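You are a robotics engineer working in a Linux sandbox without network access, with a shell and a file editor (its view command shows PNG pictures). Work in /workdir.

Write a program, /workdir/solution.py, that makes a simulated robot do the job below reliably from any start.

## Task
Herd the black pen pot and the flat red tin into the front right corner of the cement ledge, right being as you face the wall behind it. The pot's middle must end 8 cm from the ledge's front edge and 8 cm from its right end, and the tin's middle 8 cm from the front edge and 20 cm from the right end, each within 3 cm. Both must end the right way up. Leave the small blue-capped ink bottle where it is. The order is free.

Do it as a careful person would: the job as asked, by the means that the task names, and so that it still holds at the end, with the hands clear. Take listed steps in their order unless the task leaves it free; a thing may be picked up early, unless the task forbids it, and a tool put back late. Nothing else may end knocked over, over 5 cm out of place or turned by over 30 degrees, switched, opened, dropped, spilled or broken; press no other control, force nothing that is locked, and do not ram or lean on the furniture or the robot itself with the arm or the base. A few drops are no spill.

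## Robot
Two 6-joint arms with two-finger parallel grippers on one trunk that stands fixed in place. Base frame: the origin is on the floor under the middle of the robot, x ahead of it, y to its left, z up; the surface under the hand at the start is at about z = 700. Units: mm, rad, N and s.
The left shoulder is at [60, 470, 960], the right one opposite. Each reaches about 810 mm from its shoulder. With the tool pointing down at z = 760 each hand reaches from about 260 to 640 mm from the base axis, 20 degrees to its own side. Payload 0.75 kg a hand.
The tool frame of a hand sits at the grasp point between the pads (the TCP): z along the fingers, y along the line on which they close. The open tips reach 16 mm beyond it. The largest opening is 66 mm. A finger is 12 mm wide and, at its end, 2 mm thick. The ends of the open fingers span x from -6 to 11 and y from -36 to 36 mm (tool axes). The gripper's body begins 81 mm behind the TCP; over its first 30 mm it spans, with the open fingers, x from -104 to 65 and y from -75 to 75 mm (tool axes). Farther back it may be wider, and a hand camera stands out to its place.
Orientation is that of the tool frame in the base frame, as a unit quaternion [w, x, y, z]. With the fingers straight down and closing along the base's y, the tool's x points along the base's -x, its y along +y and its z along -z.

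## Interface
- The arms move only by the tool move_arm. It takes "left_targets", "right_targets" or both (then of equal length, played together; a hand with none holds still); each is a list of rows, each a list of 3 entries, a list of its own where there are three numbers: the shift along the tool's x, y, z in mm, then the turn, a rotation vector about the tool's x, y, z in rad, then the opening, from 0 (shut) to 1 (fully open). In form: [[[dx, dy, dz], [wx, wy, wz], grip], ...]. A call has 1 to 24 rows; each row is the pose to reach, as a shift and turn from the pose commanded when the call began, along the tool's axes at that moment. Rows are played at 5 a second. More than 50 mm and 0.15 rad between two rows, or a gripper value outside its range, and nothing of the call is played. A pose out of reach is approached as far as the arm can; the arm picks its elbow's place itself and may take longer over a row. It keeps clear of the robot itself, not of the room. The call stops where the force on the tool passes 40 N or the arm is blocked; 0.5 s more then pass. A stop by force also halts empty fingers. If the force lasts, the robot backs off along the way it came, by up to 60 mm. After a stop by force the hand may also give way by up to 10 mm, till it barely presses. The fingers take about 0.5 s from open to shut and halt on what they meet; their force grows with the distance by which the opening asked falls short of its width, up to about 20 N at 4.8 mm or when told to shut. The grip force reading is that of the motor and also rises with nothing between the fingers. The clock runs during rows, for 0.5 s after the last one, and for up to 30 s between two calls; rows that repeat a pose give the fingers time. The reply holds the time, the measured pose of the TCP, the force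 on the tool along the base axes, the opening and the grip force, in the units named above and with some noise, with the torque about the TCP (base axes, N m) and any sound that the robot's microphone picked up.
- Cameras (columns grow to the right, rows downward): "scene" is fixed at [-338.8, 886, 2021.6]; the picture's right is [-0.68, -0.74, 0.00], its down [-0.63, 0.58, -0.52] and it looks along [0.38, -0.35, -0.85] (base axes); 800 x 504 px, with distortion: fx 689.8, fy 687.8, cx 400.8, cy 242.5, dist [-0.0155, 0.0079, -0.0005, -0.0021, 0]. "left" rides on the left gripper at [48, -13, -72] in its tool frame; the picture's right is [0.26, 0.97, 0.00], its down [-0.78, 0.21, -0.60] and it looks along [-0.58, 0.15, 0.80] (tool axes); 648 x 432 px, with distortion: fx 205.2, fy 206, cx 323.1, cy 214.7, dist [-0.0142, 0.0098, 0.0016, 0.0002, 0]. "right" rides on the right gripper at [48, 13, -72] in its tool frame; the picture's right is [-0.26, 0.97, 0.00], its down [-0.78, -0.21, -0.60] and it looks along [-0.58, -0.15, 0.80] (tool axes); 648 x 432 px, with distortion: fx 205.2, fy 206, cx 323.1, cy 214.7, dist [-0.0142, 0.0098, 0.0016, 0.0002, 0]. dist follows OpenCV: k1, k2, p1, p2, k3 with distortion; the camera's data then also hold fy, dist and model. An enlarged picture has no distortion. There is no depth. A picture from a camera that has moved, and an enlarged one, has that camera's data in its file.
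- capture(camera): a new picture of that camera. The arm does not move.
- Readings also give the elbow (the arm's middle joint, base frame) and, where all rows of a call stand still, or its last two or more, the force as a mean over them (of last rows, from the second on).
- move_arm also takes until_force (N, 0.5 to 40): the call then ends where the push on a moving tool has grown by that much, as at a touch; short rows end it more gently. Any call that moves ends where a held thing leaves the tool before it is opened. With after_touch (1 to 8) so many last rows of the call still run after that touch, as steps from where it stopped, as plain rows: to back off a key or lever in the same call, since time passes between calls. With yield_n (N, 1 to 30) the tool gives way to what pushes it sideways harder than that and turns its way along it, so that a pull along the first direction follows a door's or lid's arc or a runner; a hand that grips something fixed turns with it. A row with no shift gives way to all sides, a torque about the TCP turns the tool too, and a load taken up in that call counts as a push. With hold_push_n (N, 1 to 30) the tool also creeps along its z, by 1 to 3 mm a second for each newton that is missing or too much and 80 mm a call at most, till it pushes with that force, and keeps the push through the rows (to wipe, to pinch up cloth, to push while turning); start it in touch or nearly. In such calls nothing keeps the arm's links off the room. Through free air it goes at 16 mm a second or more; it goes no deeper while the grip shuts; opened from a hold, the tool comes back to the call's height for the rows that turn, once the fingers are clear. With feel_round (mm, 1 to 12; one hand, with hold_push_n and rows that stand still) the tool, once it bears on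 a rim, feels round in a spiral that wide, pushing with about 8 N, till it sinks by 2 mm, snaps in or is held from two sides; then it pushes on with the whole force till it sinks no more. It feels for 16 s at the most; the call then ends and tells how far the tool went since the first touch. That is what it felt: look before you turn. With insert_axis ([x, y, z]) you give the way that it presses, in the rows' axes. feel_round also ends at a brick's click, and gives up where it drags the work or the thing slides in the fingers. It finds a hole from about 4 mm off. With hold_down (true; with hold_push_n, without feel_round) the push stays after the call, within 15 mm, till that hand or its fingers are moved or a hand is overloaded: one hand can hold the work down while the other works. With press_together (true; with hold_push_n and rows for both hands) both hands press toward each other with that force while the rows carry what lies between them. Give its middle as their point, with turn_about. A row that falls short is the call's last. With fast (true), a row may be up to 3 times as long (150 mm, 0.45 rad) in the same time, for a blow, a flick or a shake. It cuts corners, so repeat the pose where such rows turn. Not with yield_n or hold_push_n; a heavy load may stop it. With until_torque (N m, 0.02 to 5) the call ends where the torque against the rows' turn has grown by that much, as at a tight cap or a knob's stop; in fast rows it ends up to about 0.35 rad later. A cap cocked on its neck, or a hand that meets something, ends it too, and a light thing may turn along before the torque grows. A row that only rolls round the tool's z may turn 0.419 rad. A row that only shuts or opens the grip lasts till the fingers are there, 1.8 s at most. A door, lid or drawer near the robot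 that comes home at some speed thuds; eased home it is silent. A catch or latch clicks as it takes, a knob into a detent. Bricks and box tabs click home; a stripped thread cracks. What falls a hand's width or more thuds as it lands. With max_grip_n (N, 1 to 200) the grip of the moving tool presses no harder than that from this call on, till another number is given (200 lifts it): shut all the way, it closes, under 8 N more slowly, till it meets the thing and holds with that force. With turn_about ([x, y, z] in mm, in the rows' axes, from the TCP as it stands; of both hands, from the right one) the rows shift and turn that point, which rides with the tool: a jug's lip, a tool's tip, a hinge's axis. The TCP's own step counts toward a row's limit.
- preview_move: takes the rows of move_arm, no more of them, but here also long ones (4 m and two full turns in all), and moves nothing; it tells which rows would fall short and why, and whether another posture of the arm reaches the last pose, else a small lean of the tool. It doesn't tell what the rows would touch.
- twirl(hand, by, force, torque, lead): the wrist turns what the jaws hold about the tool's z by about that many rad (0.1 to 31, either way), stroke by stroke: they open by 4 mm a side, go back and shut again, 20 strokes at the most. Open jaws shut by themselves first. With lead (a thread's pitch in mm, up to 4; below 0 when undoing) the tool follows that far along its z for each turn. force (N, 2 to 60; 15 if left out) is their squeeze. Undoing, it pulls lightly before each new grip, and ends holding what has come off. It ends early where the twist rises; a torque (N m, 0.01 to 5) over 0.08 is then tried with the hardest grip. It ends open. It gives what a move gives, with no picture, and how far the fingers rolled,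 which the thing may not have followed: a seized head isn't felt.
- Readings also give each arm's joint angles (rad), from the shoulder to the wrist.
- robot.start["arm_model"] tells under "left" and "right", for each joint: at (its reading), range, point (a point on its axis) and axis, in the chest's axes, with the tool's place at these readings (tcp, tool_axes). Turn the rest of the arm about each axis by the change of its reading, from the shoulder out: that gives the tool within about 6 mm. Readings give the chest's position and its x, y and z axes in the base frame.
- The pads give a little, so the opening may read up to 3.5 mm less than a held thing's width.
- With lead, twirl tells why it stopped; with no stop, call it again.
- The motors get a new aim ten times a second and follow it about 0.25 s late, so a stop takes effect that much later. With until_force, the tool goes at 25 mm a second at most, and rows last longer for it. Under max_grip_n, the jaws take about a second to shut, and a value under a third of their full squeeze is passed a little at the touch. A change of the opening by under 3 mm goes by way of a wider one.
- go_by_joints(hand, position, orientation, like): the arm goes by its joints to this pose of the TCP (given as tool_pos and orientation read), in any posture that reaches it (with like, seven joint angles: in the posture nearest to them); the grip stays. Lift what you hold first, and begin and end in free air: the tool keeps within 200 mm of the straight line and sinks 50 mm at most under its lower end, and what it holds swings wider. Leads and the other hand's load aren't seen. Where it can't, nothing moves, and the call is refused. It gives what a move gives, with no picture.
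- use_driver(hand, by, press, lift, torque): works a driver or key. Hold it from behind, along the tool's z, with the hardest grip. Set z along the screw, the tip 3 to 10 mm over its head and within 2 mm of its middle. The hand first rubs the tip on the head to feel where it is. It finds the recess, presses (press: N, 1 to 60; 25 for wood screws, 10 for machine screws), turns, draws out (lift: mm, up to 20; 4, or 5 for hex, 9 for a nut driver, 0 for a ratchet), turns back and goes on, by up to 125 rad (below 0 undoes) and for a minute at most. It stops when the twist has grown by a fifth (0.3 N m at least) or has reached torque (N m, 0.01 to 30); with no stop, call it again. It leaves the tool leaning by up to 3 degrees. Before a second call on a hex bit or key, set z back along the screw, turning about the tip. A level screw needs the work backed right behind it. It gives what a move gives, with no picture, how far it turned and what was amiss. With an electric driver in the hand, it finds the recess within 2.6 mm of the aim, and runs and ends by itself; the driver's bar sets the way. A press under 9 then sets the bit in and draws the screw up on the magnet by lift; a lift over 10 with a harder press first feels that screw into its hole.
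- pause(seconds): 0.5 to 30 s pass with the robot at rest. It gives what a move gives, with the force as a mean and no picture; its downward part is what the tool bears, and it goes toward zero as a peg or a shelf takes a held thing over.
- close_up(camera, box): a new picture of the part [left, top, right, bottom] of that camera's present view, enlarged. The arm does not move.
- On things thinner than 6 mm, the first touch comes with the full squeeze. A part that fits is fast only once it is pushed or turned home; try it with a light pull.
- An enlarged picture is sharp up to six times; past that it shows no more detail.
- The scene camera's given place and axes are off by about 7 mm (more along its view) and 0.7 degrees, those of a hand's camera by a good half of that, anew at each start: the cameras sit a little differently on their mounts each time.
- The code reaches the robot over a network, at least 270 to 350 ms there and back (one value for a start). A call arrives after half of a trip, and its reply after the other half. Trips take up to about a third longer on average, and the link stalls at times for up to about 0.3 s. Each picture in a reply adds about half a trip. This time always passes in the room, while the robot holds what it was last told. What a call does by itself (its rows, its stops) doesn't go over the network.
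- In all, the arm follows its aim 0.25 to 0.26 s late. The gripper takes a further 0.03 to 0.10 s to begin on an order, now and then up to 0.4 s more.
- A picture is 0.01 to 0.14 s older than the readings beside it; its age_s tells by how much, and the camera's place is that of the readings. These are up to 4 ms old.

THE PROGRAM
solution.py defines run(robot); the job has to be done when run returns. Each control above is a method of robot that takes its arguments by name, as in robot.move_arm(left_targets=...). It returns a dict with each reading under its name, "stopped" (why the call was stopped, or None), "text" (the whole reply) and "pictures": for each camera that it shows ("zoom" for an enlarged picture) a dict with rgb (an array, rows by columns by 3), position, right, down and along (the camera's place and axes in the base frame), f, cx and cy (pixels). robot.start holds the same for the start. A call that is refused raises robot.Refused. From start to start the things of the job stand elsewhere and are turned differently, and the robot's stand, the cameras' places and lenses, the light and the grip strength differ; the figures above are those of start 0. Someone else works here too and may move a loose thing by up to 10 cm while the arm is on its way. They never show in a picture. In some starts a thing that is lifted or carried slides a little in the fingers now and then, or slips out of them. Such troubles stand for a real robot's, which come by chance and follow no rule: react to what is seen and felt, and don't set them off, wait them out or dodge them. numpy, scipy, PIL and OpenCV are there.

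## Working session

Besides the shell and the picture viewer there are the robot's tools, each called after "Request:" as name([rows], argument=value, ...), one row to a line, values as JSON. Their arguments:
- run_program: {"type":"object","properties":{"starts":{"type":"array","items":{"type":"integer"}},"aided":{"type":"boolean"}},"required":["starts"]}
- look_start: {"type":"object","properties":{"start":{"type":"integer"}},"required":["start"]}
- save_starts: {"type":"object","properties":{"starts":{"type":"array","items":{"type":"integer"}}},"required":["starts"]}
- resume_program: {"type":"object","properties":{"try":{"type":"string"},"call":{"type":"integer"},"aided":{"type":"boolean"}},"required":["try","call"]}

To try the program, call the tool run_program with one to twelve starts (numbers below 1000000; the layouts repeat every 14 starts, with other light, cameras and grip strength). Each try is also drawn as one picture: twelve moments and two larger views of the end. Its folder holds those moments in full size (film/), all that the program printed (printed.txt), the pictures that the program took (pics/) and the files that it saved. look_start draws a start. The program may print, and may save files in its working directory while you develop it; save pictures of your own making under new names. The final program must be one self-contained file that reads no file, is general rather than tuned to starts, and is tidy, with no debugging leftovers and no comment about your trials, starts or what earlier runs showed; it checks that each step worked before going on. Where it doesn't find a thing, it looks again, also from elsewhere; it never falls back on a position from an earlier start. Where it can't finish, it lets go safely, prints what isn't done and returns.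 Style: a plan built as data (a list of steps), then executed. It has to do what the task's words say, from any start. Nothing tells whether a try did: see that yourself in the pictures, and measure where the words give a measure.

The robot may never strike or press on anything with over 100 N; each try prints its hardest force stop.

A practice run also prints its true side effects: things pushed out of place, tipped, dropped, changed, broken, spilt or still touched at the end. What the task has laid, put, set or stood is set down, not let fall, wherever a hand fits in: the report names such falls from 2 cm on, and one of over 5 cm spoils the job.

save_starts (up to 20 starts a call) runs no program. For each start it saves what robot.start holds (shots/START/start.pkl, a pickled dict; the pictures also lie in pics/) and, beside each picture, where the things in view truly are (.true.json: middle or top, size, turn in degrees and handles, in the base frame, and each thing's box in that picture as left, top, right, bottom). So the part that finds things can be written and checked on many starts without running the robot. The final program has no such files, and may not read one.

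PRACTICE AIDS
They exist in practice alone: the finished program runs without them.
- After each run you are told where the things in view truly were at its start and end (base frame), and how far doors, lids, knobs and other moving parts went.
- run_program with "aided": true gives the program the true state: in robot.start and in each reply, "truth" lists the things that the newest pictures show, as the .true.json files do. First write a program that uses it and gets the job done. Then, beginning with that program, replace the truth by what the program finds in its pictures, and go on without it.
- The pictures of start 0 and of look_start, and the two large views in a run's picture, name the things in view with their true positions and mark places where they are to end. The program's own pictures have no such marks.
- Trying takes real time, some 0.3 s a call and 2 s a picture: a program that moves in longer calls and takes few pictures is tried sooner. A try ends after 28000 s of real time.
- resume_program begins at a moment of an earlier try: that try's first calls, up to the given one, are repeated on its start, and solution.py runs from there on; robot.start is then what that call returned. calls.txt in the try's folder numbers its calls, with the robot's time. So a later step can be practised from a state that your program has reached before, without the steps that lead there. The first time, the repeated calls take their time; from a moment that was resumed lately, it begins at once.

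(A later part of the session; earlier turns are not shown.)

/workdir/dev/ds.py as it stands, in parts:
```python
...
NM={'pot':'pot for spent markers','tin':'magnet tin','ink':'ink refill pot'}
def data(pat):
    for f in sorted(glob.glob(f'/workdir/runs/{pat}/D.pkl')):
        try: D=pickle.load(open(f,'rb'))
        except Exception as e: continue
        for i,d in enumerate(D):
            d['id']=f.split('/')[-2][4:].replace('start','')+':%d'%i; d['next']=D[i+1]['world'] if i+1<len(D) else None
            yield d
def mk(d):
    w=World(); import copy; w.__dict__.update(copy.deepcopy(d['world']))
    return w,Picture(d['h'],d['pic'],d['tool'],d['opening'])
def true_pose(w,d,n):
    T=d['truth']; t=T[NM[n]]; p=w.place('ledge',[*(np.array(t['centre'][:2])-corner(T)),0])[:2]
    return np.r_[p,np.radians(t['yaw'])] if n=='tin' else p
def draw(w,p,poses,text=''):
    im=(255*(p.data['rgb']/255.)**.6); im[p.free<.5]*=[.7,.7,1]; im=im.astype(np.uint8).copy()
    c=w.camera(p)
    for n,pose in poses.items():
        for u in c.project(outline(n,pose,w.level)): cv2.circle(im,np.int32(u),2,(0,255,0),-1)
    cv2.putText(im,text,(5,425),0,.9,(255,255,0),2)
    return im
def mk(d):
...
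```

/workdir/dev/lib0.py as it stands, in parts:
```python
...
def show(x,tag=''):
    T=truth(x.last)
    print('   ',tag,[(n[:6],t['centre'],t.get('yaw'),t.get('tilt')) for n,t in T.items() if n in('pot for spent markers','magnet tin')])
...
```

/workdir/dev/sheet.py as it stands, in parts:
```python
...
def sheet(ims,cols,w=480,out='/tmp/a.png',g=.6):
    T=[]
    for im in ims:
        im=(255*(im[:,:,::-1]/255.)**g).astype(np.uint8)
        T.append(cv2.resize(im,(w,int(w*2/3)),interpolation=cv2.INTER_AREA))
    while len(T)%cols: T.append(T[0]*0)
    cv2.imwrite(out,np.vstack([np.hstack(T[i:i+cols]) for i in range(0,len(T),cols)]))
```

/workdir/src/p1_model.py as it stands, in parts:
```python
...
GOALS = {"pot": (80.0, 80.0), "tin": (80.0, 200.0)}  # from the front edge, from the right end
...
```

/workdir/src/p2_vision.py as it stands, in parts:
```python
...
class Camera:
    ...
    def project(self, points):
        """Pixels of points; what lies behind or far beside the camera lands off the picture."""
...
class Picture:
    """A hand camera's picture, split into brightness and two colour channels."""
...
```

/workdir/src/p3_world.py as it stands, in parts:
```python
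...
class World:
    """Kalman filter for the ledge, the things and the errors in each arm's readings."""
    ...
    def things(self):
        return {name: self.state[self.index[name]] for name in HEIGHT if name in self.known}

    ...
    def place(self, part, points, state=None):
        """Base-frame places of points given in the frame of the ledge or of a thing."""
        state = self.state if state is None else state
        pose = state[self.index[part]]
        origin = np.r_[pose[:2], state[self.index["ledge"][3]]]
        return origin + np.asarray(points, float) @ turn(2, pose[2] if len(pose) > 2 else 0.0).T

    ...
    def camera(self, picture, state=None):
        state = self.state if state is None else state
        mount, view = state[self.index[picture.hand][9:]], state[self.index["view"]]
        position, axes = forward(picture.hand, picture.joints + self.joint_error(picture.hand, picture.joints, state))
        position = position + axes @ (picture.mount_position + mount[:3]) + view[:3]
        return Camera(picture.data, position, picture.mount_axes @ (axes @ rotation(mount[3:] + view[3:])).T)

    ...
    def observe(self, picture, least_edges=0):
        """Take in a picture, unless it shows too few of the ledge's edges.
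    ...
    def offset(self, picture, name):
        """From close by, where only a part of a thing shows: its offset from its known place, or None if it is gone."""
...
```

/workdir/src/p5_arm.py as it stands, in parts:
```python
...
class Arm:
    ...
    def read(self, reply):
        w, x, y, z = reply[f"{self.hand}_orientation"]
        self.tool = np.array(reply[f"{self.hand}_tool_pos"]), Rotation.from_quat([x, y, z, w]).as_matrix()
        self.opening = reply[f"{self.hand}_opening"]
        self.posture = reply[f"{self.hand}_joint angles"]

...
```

```bash
cd /workdir && cat src/p5_arm.py src/p6_job.py; cat dev/tail.py
```

```text
# ---------------------------------------------------------------- moving an arm

PUSH_STEP, LOWER_STEP, RAISE_STEP, TRAVEL_STEP = 8.0, 12.0, 20.0, 35.0  # mm in one row
OFF_COURSE = 14.0  # a hand that ends this far from where it was sent has met something
PARKED = {"left": np.array([300.0, 420.0, 1010.0]), "right": np.array([300.0, -420.0, 1010.0])}


def give_range(joints):
    """How far the aim has to lead each soft joint as it turns backward, and as it turns forward."""
    levers = gravity_levers(joints)
    return ([-0.003, -0.051 * max(levers[0], 0.1), -0.013 * levers[1], -0.002, -0.003, -0.002],
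            [0.002, -0.005, 0.002, 0.002, 0.002, 0.002])


def between(start, end, step, angle_step):
    """Evenly spaced poses from just after one pose up to another."""
    shift, swing = end[0] - start[0], Rotation.from_matrix(start[1].T @ end[1]).as_rotvec()
    count = int(max(np.linalg.norm(shift) / step, np.linalg.norm(swing) / angle_step)) + 1
    return [(start[0] + shift * share, start[1] @ rotation(swing * share)) for share in np.arange(1, count + 1) / count]


class Arm:
    """Takes one hand to true poses, making up for the errors of its readings and its joints' give."""

    def __init__(self, robot, hand, world):
        self.robot, self.hand, self.world = robot, hand, world
        self.read(robot.start)
        self.aim = self.tool  # the pose last commanded, from which the next rows count
        self.aim_is_exact = False
        self.grip = FULL_OPENING  # the opening last commanded

    def read(self, reply):
        w, x, y, z = reply[f"{self.hand}_orientation"]
        self.tool = np.array(reply[f"{self.hand}_tool_pos"]), Rotation.from_quat([x, y, z, w]).as_matrix()
        self.opening = reply[f"{self.hand}_opening"]
        self.posture = reply[f"{self.hand}_joint angles"]

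    def joints(self):
        joints = inverse(self.hand, *self.tool)
        return joints + self.world.joint_error(self.hand, joints)

    def pose(self):
        return forward(self.hand, self.joints())

    def picture(self):
        data = self.robot.capture(camera=self.hand)["pictures"][self.hand]
        return Picture(self.hand, data, self.tool, self.opening)

    def fix_aim(self):
        """Command an absolute pose, a little higher, so that it is known what the rows count from."""
        position, axes = self.tool[0] + [0.0, 0.0, 10.0], self.tool[1]
        x, y, z, w = Rotation.from_matrix(axes).as_quat().tolist()
        try:
            reply = self.robot.go_by_joints(hand=self.hand, position=position.tolist(), orientation=[w, x, y, z],
                                            like=self.posture)
        except self.robot.Refused:
            return
        self.read(reply)
        self.aim, self.aim_is_exact = (position, axes), not reply["stopped"]

    def follow(self, poses):
        """Play true poses, one a row.  Tells whether the hand got to the last one."""
        before = inverse(self.hand, *self.tool)
        lead, aims = inverse(self.hand, *self.aim) - before, [self.aim]
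        for pose in poses:
            joints = inverse(self.hand, *pose)
            joints = joints - self.world.joint_error(self.hand, joints)
            lead, before = np.clip(lead + 30 * (joints - before), *give_range(joints)), joints
            aims += between(aims[-1], forward(self.hand, joints + lead), 48.0, 0.145)
        aims = aims[1:] + aims[-1:]
        for first in range(0, len(aims), 24):
            (origin, axes), part = self.aim, aims[first:first + 24]
            rows = [[(axes.T @ (position - origin)).tolist(), Rotation.from_matrix(axes.T @ turned).as_rotvec().tolist(),
                     self.grip / FULL_OPENING] for position, turned in part]
            try:
                reply = self.robot.move_arm(**{f"{self.hand}_targets": rows})
            except self.robot.Refused as refusal:
                print(f"A move of the {self.hand} arm was refused: {refusal}")
                return False
            self.read(reply)
            self.aim = part[-1]
            if reply["stopped"]:
                print(f"The {self.hand} arm was stopped: {reply['stopped']}")
                self.aim, self.aim_is_exact = self.tool, False
                return False
        return np.linalg.norm(self.pose()[0] - poses[-1][0]) < OFF_COURSE

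    def line(self, position, axes, step):
        return self.follow(between(self.pose(), (position, axes), step, 0.1))

    def rise(self):
        """Lift the hand straight up until it is over all the things."""
        position, axes = self.pose()
        missing = self.world.level + TRAVEL_HEIGHT - (position + hand_corners(self.grip) @ axes.T)[:, 2].min()
        return missing < 10 or self.line(position + [0.0, 0.0, missing], axes, RAISE_STEP)

    def travel(self, position, axes, opening):
        """Swing the hand over to a pose, bowing its way clear of the things, the wall and the stand."""
        if not self.rise():
            return False
        if not self.aim_is_exact:
            self.fix_aim()
        corners, start, goal = hand_corners(FULL_OPENING), self.joints(), inverse(self.hand, position, axes)
        count = int(max(np.linalg.norm(position - self.pose()[0]) / TRAVEL_STEP, np.abs(goal - start).max() / 0.125)) + 2
        shares = np.linspace(0.0, 1.0, count + 1)
        poses = [forward(self.hand, start + (goal - start) * share) for share in shares]
        points = np.array([place + corners @ turned.T for place, turned in poses])
        gaps = np.array([LEDGE_DEPTH - self.world.from_corner(points)[..., 0].max(1), points[..., 0].min(1) - STAND_FRONT,
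                         points[..., 2].min(1) - self.world.level - TRAVEL_HEIGHT]).T
        ends = np.outer(1 - shares, gaps[0]) + np.outer(shares, gaps[-1])
        wanted = np.minimum(ends + 40 * np.sin(np.pi * shares)[:, None], [40.0, 10.0, 20.0])
        shifts = np.maximum(wanted - gaps, 0) @ [[-1, 0, 0], [1, 0, 0], [0, 0, 1]]
        self.grip = opening
        return self.follow([(place + shift, turned) for (place, turned), shift in zip(poses, shifts)][1:])

    def park(self):
        if np.linalg.norm(self.pose()[0] - PARKED[self.hand]) < 40:
            return True
        return self.travel(PARKED[self.hand], TOOL_DOWN, FULL_OPENING)


# ---------------------------------------------------------------- choosing where to look from

class Viewpoints:
    """Poses over the ledge from which one hand's camera can look at it."""

    def __init__(self, hand, lens):
        places = np.mgrid[270:540:50, -330:440:55, 930:1000:60].reshape(3, -1).T.astype(float)
        turns = np.array([tool_axes(np.radians(yaw), np.radians(ahead), np.radians(aside))
                          for yaw in range(0, 360, 30) for ahead in (0, 18) for aside in (-15, 0, 15)])
        places, turns = np.repeat(places, len(turns), 0), np.tile(turns, (len(places), 1, 1))
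        joints = inverse(hand, places, turns)
        easy = (strain(joints) == 0) & (np.abs(joints[:, 5]) < 2.2)
        self.places, self.turns, self.joints = places[easy], turns[easy], joints[easy]
        self.corners = self.places[:, None] + hand_corners(FULL_OPENING) @ np.swapaxes(self.turns, 1, 2)
        self.lens_places = self.places + self.turns @ CAMERA_AT[hand]
        self.cameras = Camera(lens, self.lens_places[:, None], CAMERA_AXES[hand] @ np.swapaxes(self.turns, 1, 2))
        self.free = cv2.erode(free_of_fingers(hand, lens, FULL_OPENING), np.ones((15, 15)))
        self.used = np.zeros(len(self.places))

    def sees(self, points):
        return sample(self.free, self.cameras.project(points)) > 0.99

    def quality(self, world, name, place):
        """How well each viewpoint would show a thing at a place, from 0 to 1: whole, near and from above."""
        points = outline(name, np.r_[place[:2], 0.0] if len(place) < 3 else place, world.level, 8)
        seen = self.sees(points)
        if name != "pot" and "pot" in world.things:
            rays = self.lens_places[:, None] - points
            for z in world.level + np.array([0.65, 1.0]) * HEIGHT["pot"]:
                seen &= gap_to("pot", world.things["pot"], points + rays * (z - points[:, 2:]) / rays[..., 2:]) > 0
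        off_plumb = np.linalg.norm(self.lens_places[:, :2] - place[:2], axis=1)
        return seen.mean(1) ** 4 * np.clip((400 - off_plumb) / 280, 0, 1)

    def merit(self, world, joints):
        """Worth of each viewpoint for showing the ledge's edges and lying near, less for an earlier use."""
        over = world.from_corner(self.lens_places)
        merit = -0.06 * np.abs(self.joints - joints).max(1) - 0.03 * np.abs(self.joints - joints).sum(1) - self.used
        for start, end, exposed in (((0, 0), (0, LEDGE_FREE), over[:, 0] > 20), ((0, 0), (LEDGE_DEPTH, 0), over[:, 1] > 20),
                                    ((LEDGE_DEPTH, 0), (LEDGE_DEPTH, LEDGE_FREE), True)):
            count = int(np.linalg.norm(np.subtract(end, start)) / 40)
            points = world.place("ledge", np.c_[np.linspace(start, end, count), np.zeros(count)])
            near = np.linalg.norm(points - self.lens_places[:, None], axis=2) < 600
            merit += 0.25 * exposed * np.minimum((self.sees(points) & near).sum(1) / 6, 1)
        return np.where(room_gap(world, self.corners) > 25, merit, -np.inf)

    def avoid(self, k):
        """Make the viewpoints like this one less attractive, after it failed to show something."""
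        self.used += 0.8 * np.exp(-np.sum((self.joints - self.joints[k]) ** 2 / [0.03, 0.03, 0.03, 0.3, 0.3, 0.5], 1))


# ---------------------------------------------------------------- the job, as steps

Step = namedtuple("Step", "action arguments")

MOST_PLANS, MOST_STROKES, MOST_LOOKS = 90, 30, 10
# Poses of the right hand that show all the ledge's edges, mirrored for the left one: the TCP's x and y,
# then yaw, ahead and aside in degrees.
SURVEY = [(305, -30, 180, 18, 0), (380, -50, 250, 0, 5), (330, -90, 180, 10, 0), (370, -20, 140, 10, 0),
          (350, -60, 220, 15, 0), (320, -120, 150, 15, 0)]


class Job:
    """Builds the list of steps that are left to do.  Each step tells whether the rest of the list still holds."""

    def __init__(self, robot):
        self.world = World()
        self.planner = Planner(self.world)
        self.arms = {hand: Arm(robot, hand, self.world) for hand in HANDS}
        self.views = {hand: Viewpoints(hand, robot.start["pictures"][hand]) for hand in HANDS}
        self.hand = "right"  # the hand at work; the other one is parked
        self.surveyed = set()  # hands whose errors have been measured against the ledge
        self.seen_by = {}  # thing: the hand that has had a good look at it where it now stands
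        self.expected = {}  # thing: where to look for it first
        self.not_found = set()
        self.placed = set()  # things that have been near their goals
        self.checked = False  # whether the last thing done was to measure both things together
        self.trim = np.zeros(3)  # by how much the present stroke is shifted, as seen from close by
        self.strokes = self.doubts = 0

    def miss(self, name):
        return float(np.linalg.norm(self.world.things[name][:2] - self.world.goal(name)))

    def unplaced(self):
        """Things that are still to be pushed; one that has been near its goal is judged less strictly."""
        self.placed.update(name for name in GOALS if self.miss(name) < GOOD_ENOUGH)
        return [name for name in GOALS if self.miss(name) > (STILL_GOOD if name in self.placed else GOOD_ENOUGH)]

    def forget(self, name, expected=None):
        if name in self.world.known:
            self.expected[name] = self.world.things[name][:2] if expected is None else expected
        self.world.known.discard(name)
        self.seen_by.pop(name, None)

    # ------------------------------------------------------------ plans

    def plan(self):
        """The steps from here on; none when the job is done or nothing more can be done."""
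        if self.not_found - {"ink"}:
            return []
        if not self.surveyed:
            return [Step(self.take, ("right",))]
        missing = [name for name in HEIGHT if name not in self.world.known | self.not_found]
        if missing:
            return [Step(self.find, (name,)) for name in missing]
        unplaced = self.unplaced() if self.strokes < MOST_STROKES else []
        steps = [step for stroke in self.planner.strokes(unplaced, self.hand) for step in self.stroke_steps(stroke)]
        return steps + [Step(self.check, ())] if steps or not self.checked else []

    def stroke_steps(self, stroke):
        """Come down behind a thing, in stages and watching it; push; withdraw; see where it has got to."""
        just_over = stroke.above - [0.0, 0.0, HEIGHT["pot"] - HEIGHT[stroke.thing]]
        stages = [stroke.down] if stroke.thing == "pot" else [just_over, stroke.down]
        steps = [Step(self.take, (stroke.hand,)), Step(self.measure, (stroke,)),
                 Step(self.approach, (stroke,)), Step(self.confirm, (stroke,))]
        for place in stages:
            steps += [Step(self.lower, (stroke, place)), Step(self.confirm, (stroke,))]
        return steps + [Step(self.push, (stroke,)), Step(self.withdraw, (stroke,)),
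                        Step(self.find, (stroke.thing,)), Step(self.review, (stroke,))]

    # ------------------------------------------------------------ steps that look

    def take(self, hand):
        """Work on with this hand: park the other one, and survey the ledge when it is first used."""
        if not all(arm.park() for other, arm in self.arms.items() if other != hand):
            return False
        self.hand = hand
        if hand in self.surveyed:
            return True
        side = SIDE[hand]
        for poses in (SURVEY, SURVEY[::-1]):
            good = 0
            for x, y, yaw, ahead, aside in poses:
                axes = tool_axes(*np.radians([side * yaw, ahead, side * aside]))
                good += self.look(np.array([x, side * y, 1000.0]), axes, least_edges=3)[1] == 3
                if good == 2:
                    self.surveyed.add(hand)
                    return False
            if self.surveyed:
                self.world.reset(hand, 0.0, World.PRIOR[hand])
            else:
                self.world.forget_all()
        self.not_found.add("ledge")
        return False

    def look(self, position, axes, least_edges=0):
        """Take in a picture from a pose.  Returns the names of the things found and the count of ledge edges."""
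        arm = self.arms[self.hand]
        self.checked = False
        if not arm.travel(position, axes, FULL_OPENING):
            return set(), 0
        found, edges = self.world.observe(arm.picture(), least_edges)
        self.not_found -= found
        for name in found:
            self.seen_by.pop(name, None)
        return found, edges

    def look_from_best(self, gain):
        """Look from the viewpoint with the best gain, and forget what should have shown there but did not."""
        views, world = self.views[self.hand], self.world
        shown = sum(views.quality(world, name, pose) for name, pose in world.things.items())
        k = (2 * gain + 0.15 * shown + views.merit(world, self.arms[self.hand].joints())).argmax()
        found, edges = self.look(views.places[k], views.turns[k])
        for name, pose in world.things.items():
            quality = views.quality(world, name, pose)[k]
            if name in found and quality > 0.4:
                self.seen_by[name] = self.hand
            elif name not in found and quality > 0.7:
                self.forget(name)
        return k, found, edges

    def find(self, name):
        """Look for a thing where it should be, then round there, then all over the ledge."""
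        world = self.world
        if name in world.known:
            return True
        cells = np.mgrid[40:LEDGE_DEPTH:70, 40:LEDGE_FREE - 100:70, 0:1].reshape(3, -1).T
        places, chance = world.place("ledge", cells)[:, :2], np.ones(len(cells))
        if name in self.expected:
            chance += 30 * np.exp(-0.5 * (np.linalg.norm(places - self.expected[name], axis=1) / 70) ** 2)
            places, chance = np.vstack([places, self.expected[name]]), np.r_[chance, 4 * chance.sum()]
        quality = {hand: np.array([views.quality(world, name, place) for place in places]).T
                   for hand, views in self.views.items()}
        for _ in range(MOST_LOOKS):
            gains = {hand: quality[hand] @ chance for hand in HANDS}
            self.take(max(HANDS, key=lambda hand: gains[hand].max() * (2.0 if hand == self.hand else 1.0)))
            if name in world.known or "ledge" in self.not_found:
                return False
            k, found, _ = self.look_from_best(gains[self.hand] / gains[self.hand].max())
            if name in found:
                return True
            chance *= 1 - 0.9 * np.sqrt(quality[self.hand][k])
            self.views[self.hand].avoid(k)
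        self.not_found.add(name)
        return False

    def measure(self, stroke):
        """Have the pushing hand's own camera tell that all stands as the stroke was planned for."""
        name = stroke.thing
        if name in self.world.known and self.seen_by.get(name) != stroke.hand:
            self.look_from_best(self.views[self.hand].quality(self.world, name, self.world.things[name]))
            self.seen_by[name] = stroke.hand
        things = self.world.things
        return things.keys() == stroke.scene.keys() and all(np.allclose(things[n], stroke.scene[n]) for n in things)

    def confirm(self, stroke):
        """See from close by that the thing is still in front of the fingers, and trim the stroke to it."""
        offset = self.world.offset(self.arms[stroke.hand].picture(), stroke.thing)
        if offset is not None and np.linalg.norm(offset - self.trim) < 16:
            self.trim = offset
            return True
        print(f"The {stroke.thing} is not where it was seen; looking again.")
        return self.break_off(stroke)

    def review(self, stroke):
        """See that the thing went where it was pushed."""
        if np.linalg.norm(self.world.things[stroke.thing][:2] - stroke.end) < 25:
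            return True
        self.planner.distrust(stroke)
        return False

    def check(self):
        """Measure both things in one picture, with the hands well clear of them."""
        views, world = self.views["right"], self.world
        if not (self.take("right") and world.known >= set(GOALS)):
            return False
        world.steady -= set(GOALS)
        k, found, edges = self.look_from_best(np.prod([views.quality(world, n, world.things[n]) for n in GOALS], 0))
        self.checked = found >= set(GOALS) and edges >= 2
        if not self.checked:
            views.avoid(k)
        return self.checked

    # ------------------------------------------------------------ steps that push

    def approach(self, stroke):
        self.trim, self.checked = np.zeros(3), False
        return self.arms[stroke.hand].travel(stroke.above, stroke.axes, stroke.opening) or self.break_off(stroke)

    def lower(self, stroke, place):
        return self.arms[stroke.hand].line(place + self.trim, stroke.axes, LOWER_STEP) or self.break_off(stroke)

    def break_off(self, stroke):
        """Give up a stroke before its push; if that happens again, the next one is made in another way."""
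        self.doubts += 1
        if self.doubts > 1:
            self.planner.distrust(stroke)
        self.forget(stroke.thing)
        self.arms[stroke.hand].rise()
        return False

    def push(self, stroke):
        self.strokes, self.doubts = self.strokes + 1, 0
        if self.miss(stroke.thing) < TOLERANCE:
            self.placed.add(stroke.thing)
        self.forget(stroke.thing, stroke.end)
        self.world.steady -= set(GOALS)
        if not self.arms[stroke.hand].line(stroke.pushed + self.trim, stroke.axes, PUSH_STEP):
            print(f"The push on the {stroke.thing} fell short.")
        return True

    def withdraw(self, stroke):
        arm, back = self.arms[stroke.hand], stroke.down - stroke.pushed
        arm.line(arm.pose()[0] + back * BACK_OFF / np.linalg.norm(back), stroke.axes, PUSH_STEP)
        return arm.rise()

    def report(self):
        for name in sorted(self.not_found):
            print(f"The {name} was not found.")
        for name in GOALS:
            if name not in self.world.known or "ledge" in self.not_found:
                print(f"Not done: the {name}'s place is not known.")
                continue
            front, right = self.world.from_corner(self.world.things[name])
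            verdict = "Done" if self.miss(name) <= TOLERANCE else "Not done"
            print(f"{verdict}: the {name} is {front:.0f} mm from the front edge and {right:.0f} mm from the right end.")


def run(robot):
    job = Job(robot)
    for _ in range(MOST_PLANS):
        steps = job.plan()
        if not steps:
            break
        for step in steps:
            if not step.action(*step.arguments):
                break
    for arm in job.arms.values():
        arm.rise()
    job.report()


# ================================================================ DEV ONLY
import pickle, time
NM={'pot':'pot for spent markers','tin':'magnet tin','ink':'ink refill pot'}
def desc(s):
    st=s.scene[s.thing]; d=np.arctan2(*(s.end-st[:2])[::-1]); z=turn(2,-d)@s.axes[:,2]; x=turn(2,-d)@s.axes[:,0]
    return '%s %s d%.0f L%.0f o%.0f a%.0f s%.0f tw%.0f h%.0f c%.0f'%(s.thing,s.hand[0],np.degrees(d)%360,np.linalg.norm(s.end-st[:2]),s.opening,np.degrees(np.arcsin(z[0])),np.degrees(np.arctan2(z[1],-z[2])),np.degrees(np.arctan2(x[1],x[0])),(s.down+s.axes@TIP)[2]-700,s.cost)
class Spy:
    def __init__(s,r):
        s.r=r; s.start=r.start; s.Refused=r.Refused; s.T={}; s.clock=0; s.n=0; s.note(r.start); s.last=r.start
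    def note(s,rep):
        s.clock=rep.get('clock',s.clock)
        for t in rep.get('truth',[]) or []: s.T[t['name']]=t
        s.seen={t['name'] for t in rep.get('truth',[]) or []}
        if 'left_tool_pos' in rep: s.last=rep
        return rep
    def __getattr__(s,k):
        def f(**kw): s.n+=1; return s.note(getattr(s.r,k)(**kw))
        return f
_run=run
def run(robot):
    import copy
    spy=Spy(robot); D=[]; LOG=open('log.txt','w'); ctx={}
    def log(*a): print('%5.0f #%d'%(spy.clock,spy.n),*a,file=LOG,flush=True)
    def tr(n):
        t=spy.T.get(NM[n]); return None if t is None else np.array(t['centre'][:2])
    def cor():
        t=spy.T.get('cement ledge'); return None if t is None else np.array(t['top'][:2])-[214,569.5]
    pic0=Arm.picture
    def picture(a):
        p=pic0(a); D.append(dict(h=a.hand,tag=ctx.get('tag','look'),thing=ctx.get('thing'),pic=p.data,tool=a.tool,opening=a.opening,truth=copy.deepcopy(spy.T),world=copy.deepcopy(a.world.__dict__),call=spy.n)); return p
    Arm.picture=picture
    obs0=World.observe
    def observe(w,p,*a):
        found,ne=obs0(w,p,*a); s=''; c=cor()
        for n in sorted(found):
            s+=f' {n} {w.from_corner(w.things[n]).round(0)}'
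            if c is not None and tr(n) is not None:
                s+=f'e{(w.from_corner(w.things[n])-(tr(n)-c)).round(0)}'
                if n=='tin': s+='%.0f'%((np.degrees(w.things[n][2])-spy.T[NM[n]]['yaw']+90)%180-90)
                if spy.T[NM[n]].get('tilt'): s+=' TILT %s'%spy.T[NM[n]]['tilt']
        l=w.state[:4]
        log('look',len(D)-1,p.hand[0],ne,'ledge',(l[:2]-(0 if c is None else c)).round(0),'%.1f %.0f'%(np.degrees(l[2]),l[3]),s)
        return found,ne
    World.observe=observe
    conf0=Job.confirm
    def confirm(j,*a):
        n=a[0] if isinstance(a[0],str) else a[0].thing
        ctx.update(tag='confirm',thing=n); before=j.world.things[n].copy(); j.world.dbg=None; r=conf0(j,*a); ctx.clear()
        log('  confirm',len(D)-1,r,getattr(j.world,'dbg',''),'' if tr(n) is None else 'true-est %s'%((tr(n)-cor())-j.world.from_corner(before)).round(0)); return r
    Job.confirm=confirm
    push0=Job.push
    def push(j,s):
        log('PUSH',desc(s),'to',j.world.from_corner(s.end).round(0)); r=push0(j,s); a=j.arms[s.hand]
        log('   ->',r,'track',(a.pose()[0]-s.pushed-j.trim).round(0),'F',np.round(spy.last[s.hand+'_contact_force'])); return r
    Job.push=push
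    fol0=Arm.follow
    def follow(a,poses):
        r=fol0(a,poses); e=a.pose()[0]-poses[-1][0]
        if not r or np.linalg.norm(e)>5: log('  follow',a.hand[0],r,'err',e.round(0),'at',poses[-1][0].round(0),spy.last['stopped'] or '')
        return r
    Arm.follow=follow
    pl0=Planner.strokes
    def strokes(p,*a):
        t=time.process_time(); S=pl0(p,*a); log('plan %.1fs'%(time.process_time()-t),a[0],None if not S else ' '.join(s.thing[0]+s.hand[0] for s in S)); return S
    Planner.strokes=strokes
    try: _run(spy)
    finally:
        pickle.dump(D,open('D.pkl','wb')); print('clock',spy.clock,'calls',spy.n)
```

```bash
cd /workdir && cat dev/ds.py dev/nt.py dev/fault.py dev/mc.py; ls runs | tr '\n' ' '; ls dev; df -h . | tail -1
```

```text
import sys,glob,time,pickle,re; sys.path.insert(0,'/workdir/dev')
from util import corner
from sheet import sheet
exec(''.join(open(f).read() for f in sorted(glob.glob('/workdir/src/p[1-6]_*.py'))))
np.set_printoptions(suppress=True,linewidth=200)
NM={'pot':'pot for spent markers','tin':'magnet tin','ink':'ink refill pot'}
def data(pat):
    for f in sorted(glob.glob(f'/workdir/runs/{pat}/D.pkl')):
        try: D=pickle.load(open(f,'rb'))
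        except Exception as e: continue
        for i,d in enumerate(D):
            d['id']=f.split('/')[-2][4:].replace('start','')+':%d'%i; d['next']=D[i+1]['world'] if i+1<len(D) else None
            yield d
def mk(d):
    w=World(); import copy; w.__dict__.update(copy.deepcopy(d['world']))
    return w,Picture(d['h'],d['pic'],d['tool'],d['opening'])
def true_pose(w,d,n):
    T=d['truth']; t=T[NM[n]]; p=w.place('ledge',[*(np.array(t['centre'][:2])-corner(T)),0])[:2]
    return np.r_[p,np.radians(t['yaw'])] if n=='tin' else p
def draw(w,p,poses,text=''):
    im=(255*(p.data['rgb']/255.)**.6); im[p.free<.5]*=[.7,.7,1]; im=im.astype(np.uint8).copy()
    c=w.camera(p)
    for n,pose in poses.items():
        for u in c.project(outline(n,pose,w.level)): cv2.circle(im,np.int32(u),2,(0,255,0),-1)
    cv2.putText(im,text,(5,425),0,.9,(255,255,0),2)
    return im
def mk(d):
    import copy
    w=World(); W=copy.deepcopy(d['world'])
    if 'things' in W:
        for part,k in W['index'].items():
            w.state[w.index[part]]=W['state'][k]
            for p2,k2 in W['index'].items(): w.covariance[np.ix_(w.index[part],w.index[p2])]=W['covariance'][np.ix_(k,k2)]
        for n,pose in W['things'].items(): w.state[w.index[n]]=pose; w.known.add(n)
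    else: w.__dict__.update(W)
    return w,Picture(d['h'],d['pic'],d['tool'],d['opening'])
exec(open('/workdir/dev/ds.py').read())
N={'pot':[],'tin':[]};M={'pot':[],'tin':[]}
rng=np.random.default_rng(0)
for d in data(sys.argv[1]):
    if d['tag']=='look': continue
    n=d['thing']; w,p=mk(d); e=w.things[n].copy(); t=true_pose(w,d,n); w.dbg=None; o=w.offset(p,n)
    if w.dbg is None: print('blind',d['id'],n); continue
    if np.linalg.norm((t-e)[:2])>15: print('moved',d['id'],w.dbg); continue
    N[n].append([w.dbg[0],w.dbg[1],np.linalg.norm(w.dbg[2])])
    if w.dbg[0]<.6 or N[n][-1][2]>7: print('near',d['id'],n,w.dbg,(t-e)[:2].round())
    for k in range(6):
        r=rng.uniform(20,100); w.state[w.index[n][:2]]=e[:2]+heading(rng.uniform(0,6.28))*r; w.dbg=None; o=w.offset(p,n)
        if w.dbg is None: M[n].append((-1,r))
        elif np.linalg.norm(w.dbg[2])<14: M[n].append((w.dbg[0],r))
P=[0,5,25,50,75,95,100]
for n in N: print(n,np.percentile(N[n],P,axis=0).round(2).T); m=np.array(M[n]); m=m[m[:,0].argsort()]; print(len(N[n])*6,(m[:,0]==-1).sum(),m[-12:].round(2).T)
# fault injection: the first stroke on each thing comes down on the thing itself
_done=set(); _lower=Job.lower
def _bad_lower(j,s,place):
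    if s.thing=='tin' and 'tin' not in _done and place is s.down:
        _done.add('tin'); a=j.arms[s.hand]; p=a.pose()[0]; t=s.scene['tin'][:2]
        a.line(np.r_[t,p[2]],s.axes,12.); j.trim=np.r_[t-s.down[:2],-30 if a.robot.start['left_tool_pos'][0]*10%2<1 else 0]
        print('inject',j.trim)
    r=_lower(j,s,place)
    if not r: print('after',j.arms[s.hand].pose()[0].round(),j.arms[s.hand].aim_is_exact)
    return r
Job.lower=_bad_lower
exec(open('/workdir/dev/ds.py').read())
from util import load
t=open('/workdir/dev/tail.py').read(); exec(t[t.index('def desc'):t.index('class Spy')])
w=World(); P=Planner(w)
LAY=[]
for i in range(14):
    s,T=load(i); th={n:np.array(T[NM[n]]['centre'][:2]) for n in NM}; th['tin']=np.r_[th['tin'],np.radians(T[NM['tin']]['yaw'])]; LAY.append((corner(T),th))
def put(c,th):
    w.state[:2]=c; w.known=set(th)
    for n in th: w.state[w.index[n]]=th[n]
def valid(c,th,n,edge=50,gap=6):
    l=th[n][:2]-c; pts=outline(n,th[n],700)
    if n=='tin': pts=np.linspace(pts[:4],np.roll(pts[:4],1,0),10).reshape(-1,3)
    if min(l)<edge or pts[:,0].max()-c[0]>428-gap: return False
    return all(gap_to(o,th[o],pts).min()>gap for o in th if o!=n)
def case(seed,n):
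    rng=np.random.default_rng(seed); c,th0=LAY[seed%14]
    while True:
        th={k:v.copy() for k,v in th0.items()}; th[n][:2]+=heading(rng.uniform(0,6.283))*rng.uniform(50,100)
        if valid(c,th,n): return c,th
if __name__=='__main__':
    n=sys.argv[1]; T=[]; bad=0
    for seed in range(int(sys.argv[2]),int(sys.argv[3])):
        c,th=case(seed,n); put(c,th); t=time.time(); S=P.strokes(['pot','tin'],'right'); T.append(time.time()-t)
        if not S or T[-1]>8: bad+=not S; print(seed,seed%14,c,'%.0fs'%T[-1],len(S),{k:(v[:2]-c).round().tolist() for k,v in th.items()},flush=True)
    print('bad',bad,'of',len(T),'time',np.percentile(T,[50,90,100]).round(1))
002_start13 003_start3 004_start5 005_start5 006_start1000 007_start3 008_start3 008_start5 009_start3 010_start16 011_start0 011_start1 011_start13 011_start3 011_start6 011_start9 012_start0 013_start14 013_start15 013_start16 013_start17 013_start18 013_start19 013_start20 014_start21 014_start22 014_start23 014_start24 014_start25 014_start26 014_start27 015_start14 015_start21 015_start26 015_start28 015_start29 015_start30 015_start31 015_start32 016_start43 016_start53 016_start55 ds.py
fault.py
lib0.py
mc.py
nt.py
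pt.py
sheet.py
tail.py
util.py
vt.py
/dev/vda        252G  2.6G   79G   4% /
```

View /workdir/start0/pics/000_scene.png

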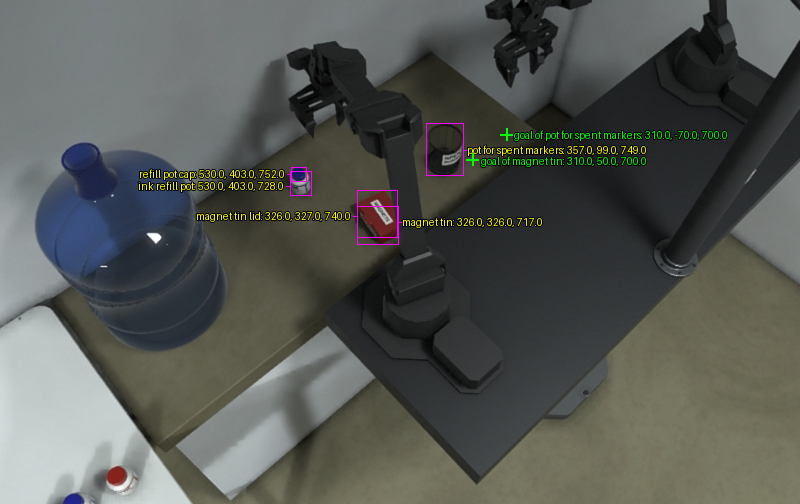

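```bash
cd /workdir && cat runs/016_start43/log.txt | cut -c1-200 | head -70
```

```text
    9 #5 look 0 r 3 ledge [-4. -2.] -0.1 700  pot [152. 152.]e[ 2. -4.]
   14 #7 look 1 r 3 ledge [ 1. -3.] -0.1 700  ink [340. 421.]e[2. 0.] pot [151. 153.]e[ 1. -4.] tin [182. 402.]e[2. 0.]2
   14 #7 plan 0.0s ['pot', 'tin'] pr tl tl
   16 #9 look 2 r 3 ledge [ 2. -5.] -0.1 700  ink [339. 421.]e[1. 0.] pot [151. 153.]e[ 1. -3.] tin [180. 402.]e[0. 0.]1
   16 #9 plan 0.0s ['pot', 'tin'] pr tl tl
   20 #11   confirm 3 True (0.98, 18, [1.5, -3.0]) true-est [-1.  3.]
   23 #13   confirm 4 True (1.0, 18, [-3.0, -1.5]) true-est [-1.  3.]
   23 #13 PUSH pot r d226 L102 o46 a-10 s0 tw-0 h39 c31 to [80. 80.]
   28 #14    -> True track [1. 1. 2.] F [11. 12. -7.]
   34 #18 look 5 r 3 ledge [ 1. -4.] -0.2 701  pot [85. 83.]e[-0. -2.] tin [180. 403.]e[0. 1.]1
   42 #21 look 6 l 3 ledge [ 3. -4.] -0.3 701  ink [340. 439.]e[ 2. 18.] tin [183. 405.]e[3. 3.]0
   46 #23 look 7 l 3 ledge [ 5. -6.] -0.1 701  ink [339. 434.]e[ 1. 14.] tin [182. 404.]e[2. 2.]0
   46 #23 plan 0.0s ['tin'] tl tl
   49 #25 look 8 l 3 ledge [ 6. -5.] -0.1 701  ink [337. 432.]e[-1. 11.] pot [84. 84.]e[-1. -2.] tin [181. 403.]e[1. 1.]0
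   49 #25 plan 0.0s ['tin'] tl tl
   59 #28   confirm 9 True (0.91, 64, [-10.5, 9.0]) true-est [-1. -1.]
   62 #30   confirm 10 True (0.89, 43, [-7.5, 10.5]) true-est [-1. -1.]
   67 #32   follow l False err [ 7. -5. 26.] at [418. 146. 732.] stopped in row 6 (left hand): the force on the tool passed its limit at 40 N (the readings are from after the stop); the commanded pose
   69 #33   follow l True err [ 0. -1. 12.] at [425. 141. 843.] 
   74 #36 look 11 l 3 ledge [ 4. -5.] -0.1 701  ink [337. 431.]e[-1. 11.] pot [85. 84.]e[-0. -2.] tin [180. 403.]e[0. 2.]1
   74 #36 plan 0.0s ['tin'] tl tl
   78 #38   confirm 12 True (0.95, 65, [-6.0, 6.0]) true-est [-0. -2.]
   80 #40   confirm 13 True (0.92, 46, [-4.5, 6.0]) true-est [-0. -2.]
   83 #42   confirm 14 True (0.95, 29, [-3.0, 3.0]) true-est [-0. -2.]
   83 #42 PUSH tin l d240 L125 o46 a20 s-0 tw-0 h18 c3 to [118. 295.]
   89 #43    -> True track [ 2.  2. -2.] F [-10.  11.   6.]
   96 #47 look 15 l 3 ledge [ 4. -5.] -0.1 701  ink [337. 430.]e[-1.  9.] tin [108. 301.]e[-1.  1.]-0
   96 #47 plan 0.0s ['tin'] tl
   99 #49   confirm 16 True (0.98, 70, [-1.5, 6.0]) true-est [ 1. -1.]
  102 #51   confirm 17 True (0.94, 44, [-3.0, 3.0]) true-est [ 1. -1.]
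  105 #53   confirm 18 True (0.87, 34, [-1.5, 6.0]) true-est [ 1. -1.]
  105 #53 PUSH tin l d255 L105 o46 a20 s0 tw-0 h18 c3 to [ 80. 200.]
  110 #54    -> True track [ 1.  2. -2.] F [-11.  14.   5.]
  116 #58 look 19 l 3 ledge [ 4. -4.] -0.1 701  ink [338. 429.]e[-0.  8.] tin [ 87. 207.]e[-3.  0.]1
  125 #61 look 20 r 3 ledge [ 4. -4.] -0.1 701  ink [338. 428.]e[-0.  8.] pot [85. 82.]e[-0. -4.] tin [ 88. 204.]e[-2. -2.]0
  125 #61 plan 0.0s [] None
```

```bash
cd /workdir && cat > dev/show.py <<'E'
exec(open('/workdir/dev/ds.py').read())
ims=[]
ids=[int(a) for a in sys.argv[2:]]
for i,d in enumerate(data(sys.argv[1])):
    if i not in ids: continue
    w,p=mk(d)
    if d['tag']=='look': print(i,w.observe(p),(w.state[w.index[p.hand]][:9]*57.3).round(1),w.state[w.index['view']].round(3))
    im=draw(w,p,w.things,d['id']); c=w.camera(p)
    for a,b in (((0,0),(0,800)),((0,0),(428,0)),((428,0),(428,800))):
        for u in c.project(w.place('ledge',np.c_[np.linspace(a,b,30),np.zeros(30)])): cv2.circle(im,np.int32(u),1,(255,0,0),-1)
    ims.append(im)
sheet(ims,'/workdir/pics/show.png',2)
E
cat dev/sheet.py; python3 dev/show.py 016_start43 6 7 8 9
```

```text
import sys,pickle,cv2,numpy as np
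def sheet(ims,cols,w=480,out='/tmp/a.png',g=.6):
    T=[]
    for im in ims:
        im=(255*(im[:,:,::-1]/255.)**g).astype(np.uint8)
        T.append(cv2.resize(im,(w,int(w*2/3)),interpolation=cv2.INTER_AREA))
    while len(T)%cols: T.append(T[0]*0)
    cv2.imwrite(out,np.vstack([np.hstack(T[i:i+cols]) for i in range(0,len(T),cols)]))
6 ({'ink', 'tin'}, 3) [ 0.2  0.   0.1 -0.7 -0.1 -0.6  0.   0.1  0. ] [-0.325  0.117 -0.172  0.    -0.001  0.   ]
7 ({'ink', 'tin'}, 3) [ 0.5 -0.   0.  -0.3 -0.8 -0.2  0.  -0.  -0.5] [-0.381 -0.181  1.181  0.003 -0.011  0.002]
8 ({'ink', 'pot', 'tin'}, 3) [ 0.6 -0.  -0.  -0.2 -0.8 -0.1  0.1 -0.1 -0.1] [-0.054 -0.404  0.985 -0.    -0.007 -0.   ]Traceback (most recent call last):
  File "/workdir/dev/show.py", line 12, in <module>
    sheet(ims,'/workdir/pics/show.png',2)
    ~~~~~^^^^^^^^^^^^^^^^^^^^^^^^^^^^^^^^
  File "/workdir/dev/sheet.py", line 7, in sheet
    while len(T)%cols: T.append(T[0]*0)
          ~~~~~~^~~~~
TypeError: unsupported operand type(s) for %: 'int' and 'str'
```

```bash
cd /workdir && sed -i "s#sheet(ims,'/workdir/pics/show.png',2)#sheet(ims,2,648,'/workdir/pics/show.png',1.0)#" dev/show.py && python3 dev/show.py 016_start43 6 7 8 9
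```

```text
6 ({'tin', 'ink'}, 3) [ 0.2  0.   0.1 -0.7 -0.1 -0.6  0.   0.1  0. ] [-0.325  0.117 -0.172  0.    -0.001  0.   ]
7 ({'tin', 'ink'}, 3) [ 0.5 -0.   0.  -0.3 -0.8 -0.2  0.  -0.  -0.5] [-0.381 -0.181  1.181  0.003 -0.011  0.002]
8 ({'tin', 'pot', 'ink'}, 3) [ 0.6 -0.  -0.  -0.2 -0.8 -0.1  0.1 -0.1 -0.1] [-0.054 -0.404  0.985 -0.    -0.007 -0.   ]
```

View /workdir/pics/show.png

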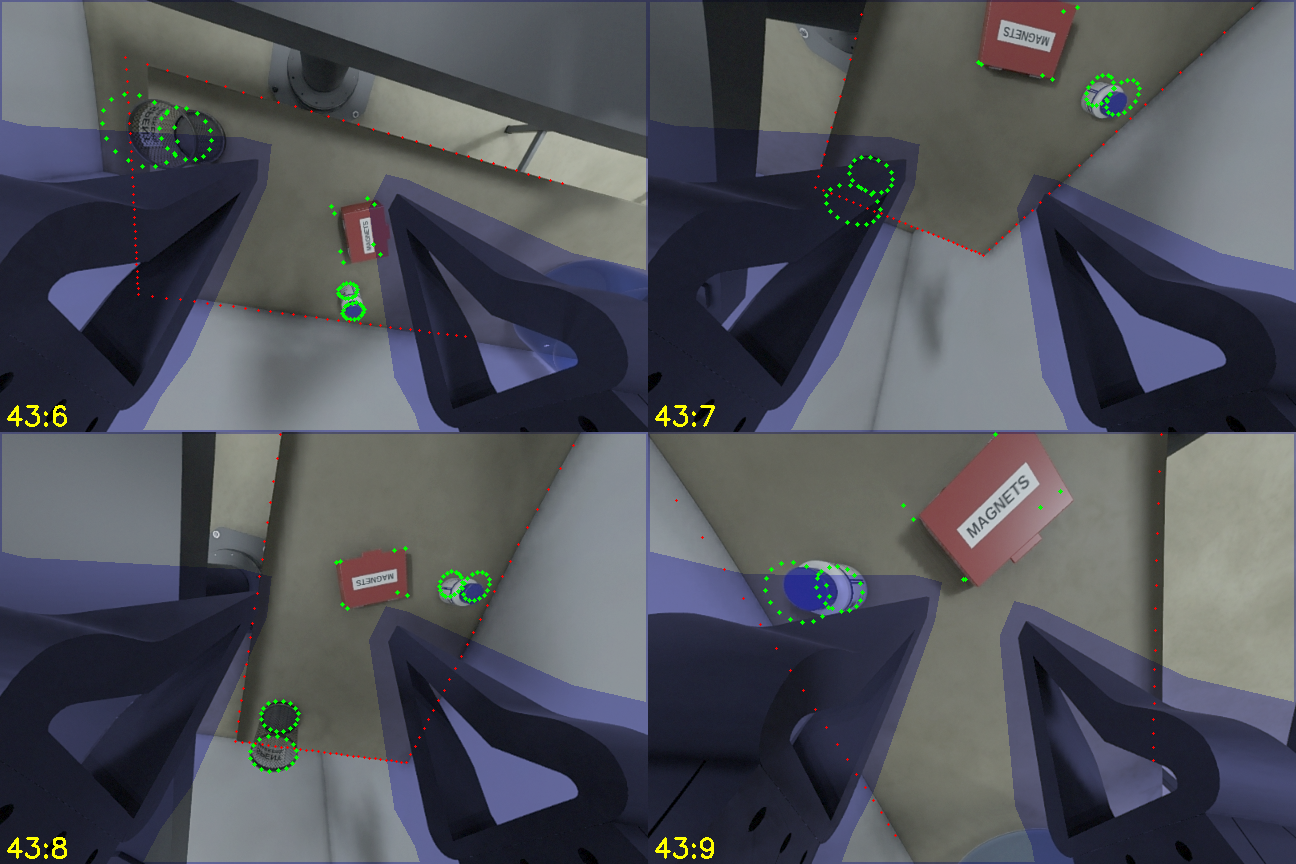

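```bash
cd /workdir && cp -r src src_v1 && cat > dev/replay.py <<'E'
import os
os.environ['OMP_NUM_THREADS']=os.environ['OPENBLAS_NUM_THREADS']='1'
exec(open('/workdir/dev/ds.py').read())
cv2.setNumThreads(1)
from multiprocessing import Pool
def one(run):
    w=World(); last=None; R=[]; surveyed={'left':0,'right':0}
    for d in data(run):
        p=Picture(d['h'],d['pic'],d['tool'],d['opening']); T=d['truth']
        if d['tag']=='look':
            if last: w.known.discard(last); w.steady-=set(GOALS); last=None
            found,ne=w.observe(p,3 if surveyed[p.hand]<2 else 0); surveyed[p.hand]+=ne==3
            for n in found:
                if NM[n] in T and 'cement ledge' in T: R.append((d['id'],p.hand[0],n,*(w.things[n][:2]-true_pose(w,d,n)[:2])))
            R.append((d['id'],p.hand[0],'edges',ne,0))
        else:
            n=last=d['thing']
            if n not in w.known: continue
            if np.linalg.norm((true_pose(w,d,n)-w.things[n])[:2])>25: continue
            o=w.offset(p,n)
            R.append((d['id'],p.hand[0],'off_'+n,*(o[:2] if o is not None else (99,0))))
    return R
runs=sorted(os.path.basename(r) for pat in sys.argv[1].split(',') for r in glob.glob('/workdir/runs/'+pat) if os.path.exists(r+'/D.pkl'))
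if len(sys.argv)>2: exec(sys.argv[2])
with Pool(2) as P: R=sum(P.map(one,runs,1),[])
for k in ('pot','tin','ink','off_pot','off_tin'):
    r=[x for x in R if x[2]==k]; e=np.array([np.hypot(*x[3:]) for x in r])
    print(k,len(e),'rms %.2f'%np.sqrt(np.mean(np.minimum(e,20)**2)),np.percentile(e,[50,90,99]).round(1),[(r[i][0]+r[i][1],round(float(e[i]))) for i in np.argsort(-e)[:5]])
print('edges',np.bincount([x[3] for x in R if x[2]=='edges']))
E
time python3 dev/replay.py '01[3-6]_*'
```

```text
pot 194 rms 2.48 [2.  3.8 5.8] [('14:4l', 8), ('14:3l', 6), ('24:0r', 6), ('18:0r', 6), ('16:6l', 5)]
tin 219 rms 2.77 [2.2 4.1 6.4] [('22:8l', 10), ('18:1r', 7), ('32:1r', 6), ('22:9l', 6), ('22:16l', 6)]
ink 181 rms 3.18 [ 1.6  4.1 11.7] [('43:6l', 18), ('43:7l', 14), ('43:8l', 11), ('43:11l', 11), ('43:15l', 9)]
off_pot 104 rms 3.24 [2.1 4.7 6.7] [('17:12r', 9), ('22:2r', 7), ('30:4r', 6), ('30:3r', 6), ('17:11r', 6)]
off_tin 148 rms 4.79 [ 3.4  7.  12.9] [('43:9l', 14), ('15:7l', 13), ('43:10l', 13), ('14:14l', 12), ('28:17l', 11)]
edges [  0   5  17 292]
real	1m2.247s
user	1m53.515s
sys	0m4.476s
```

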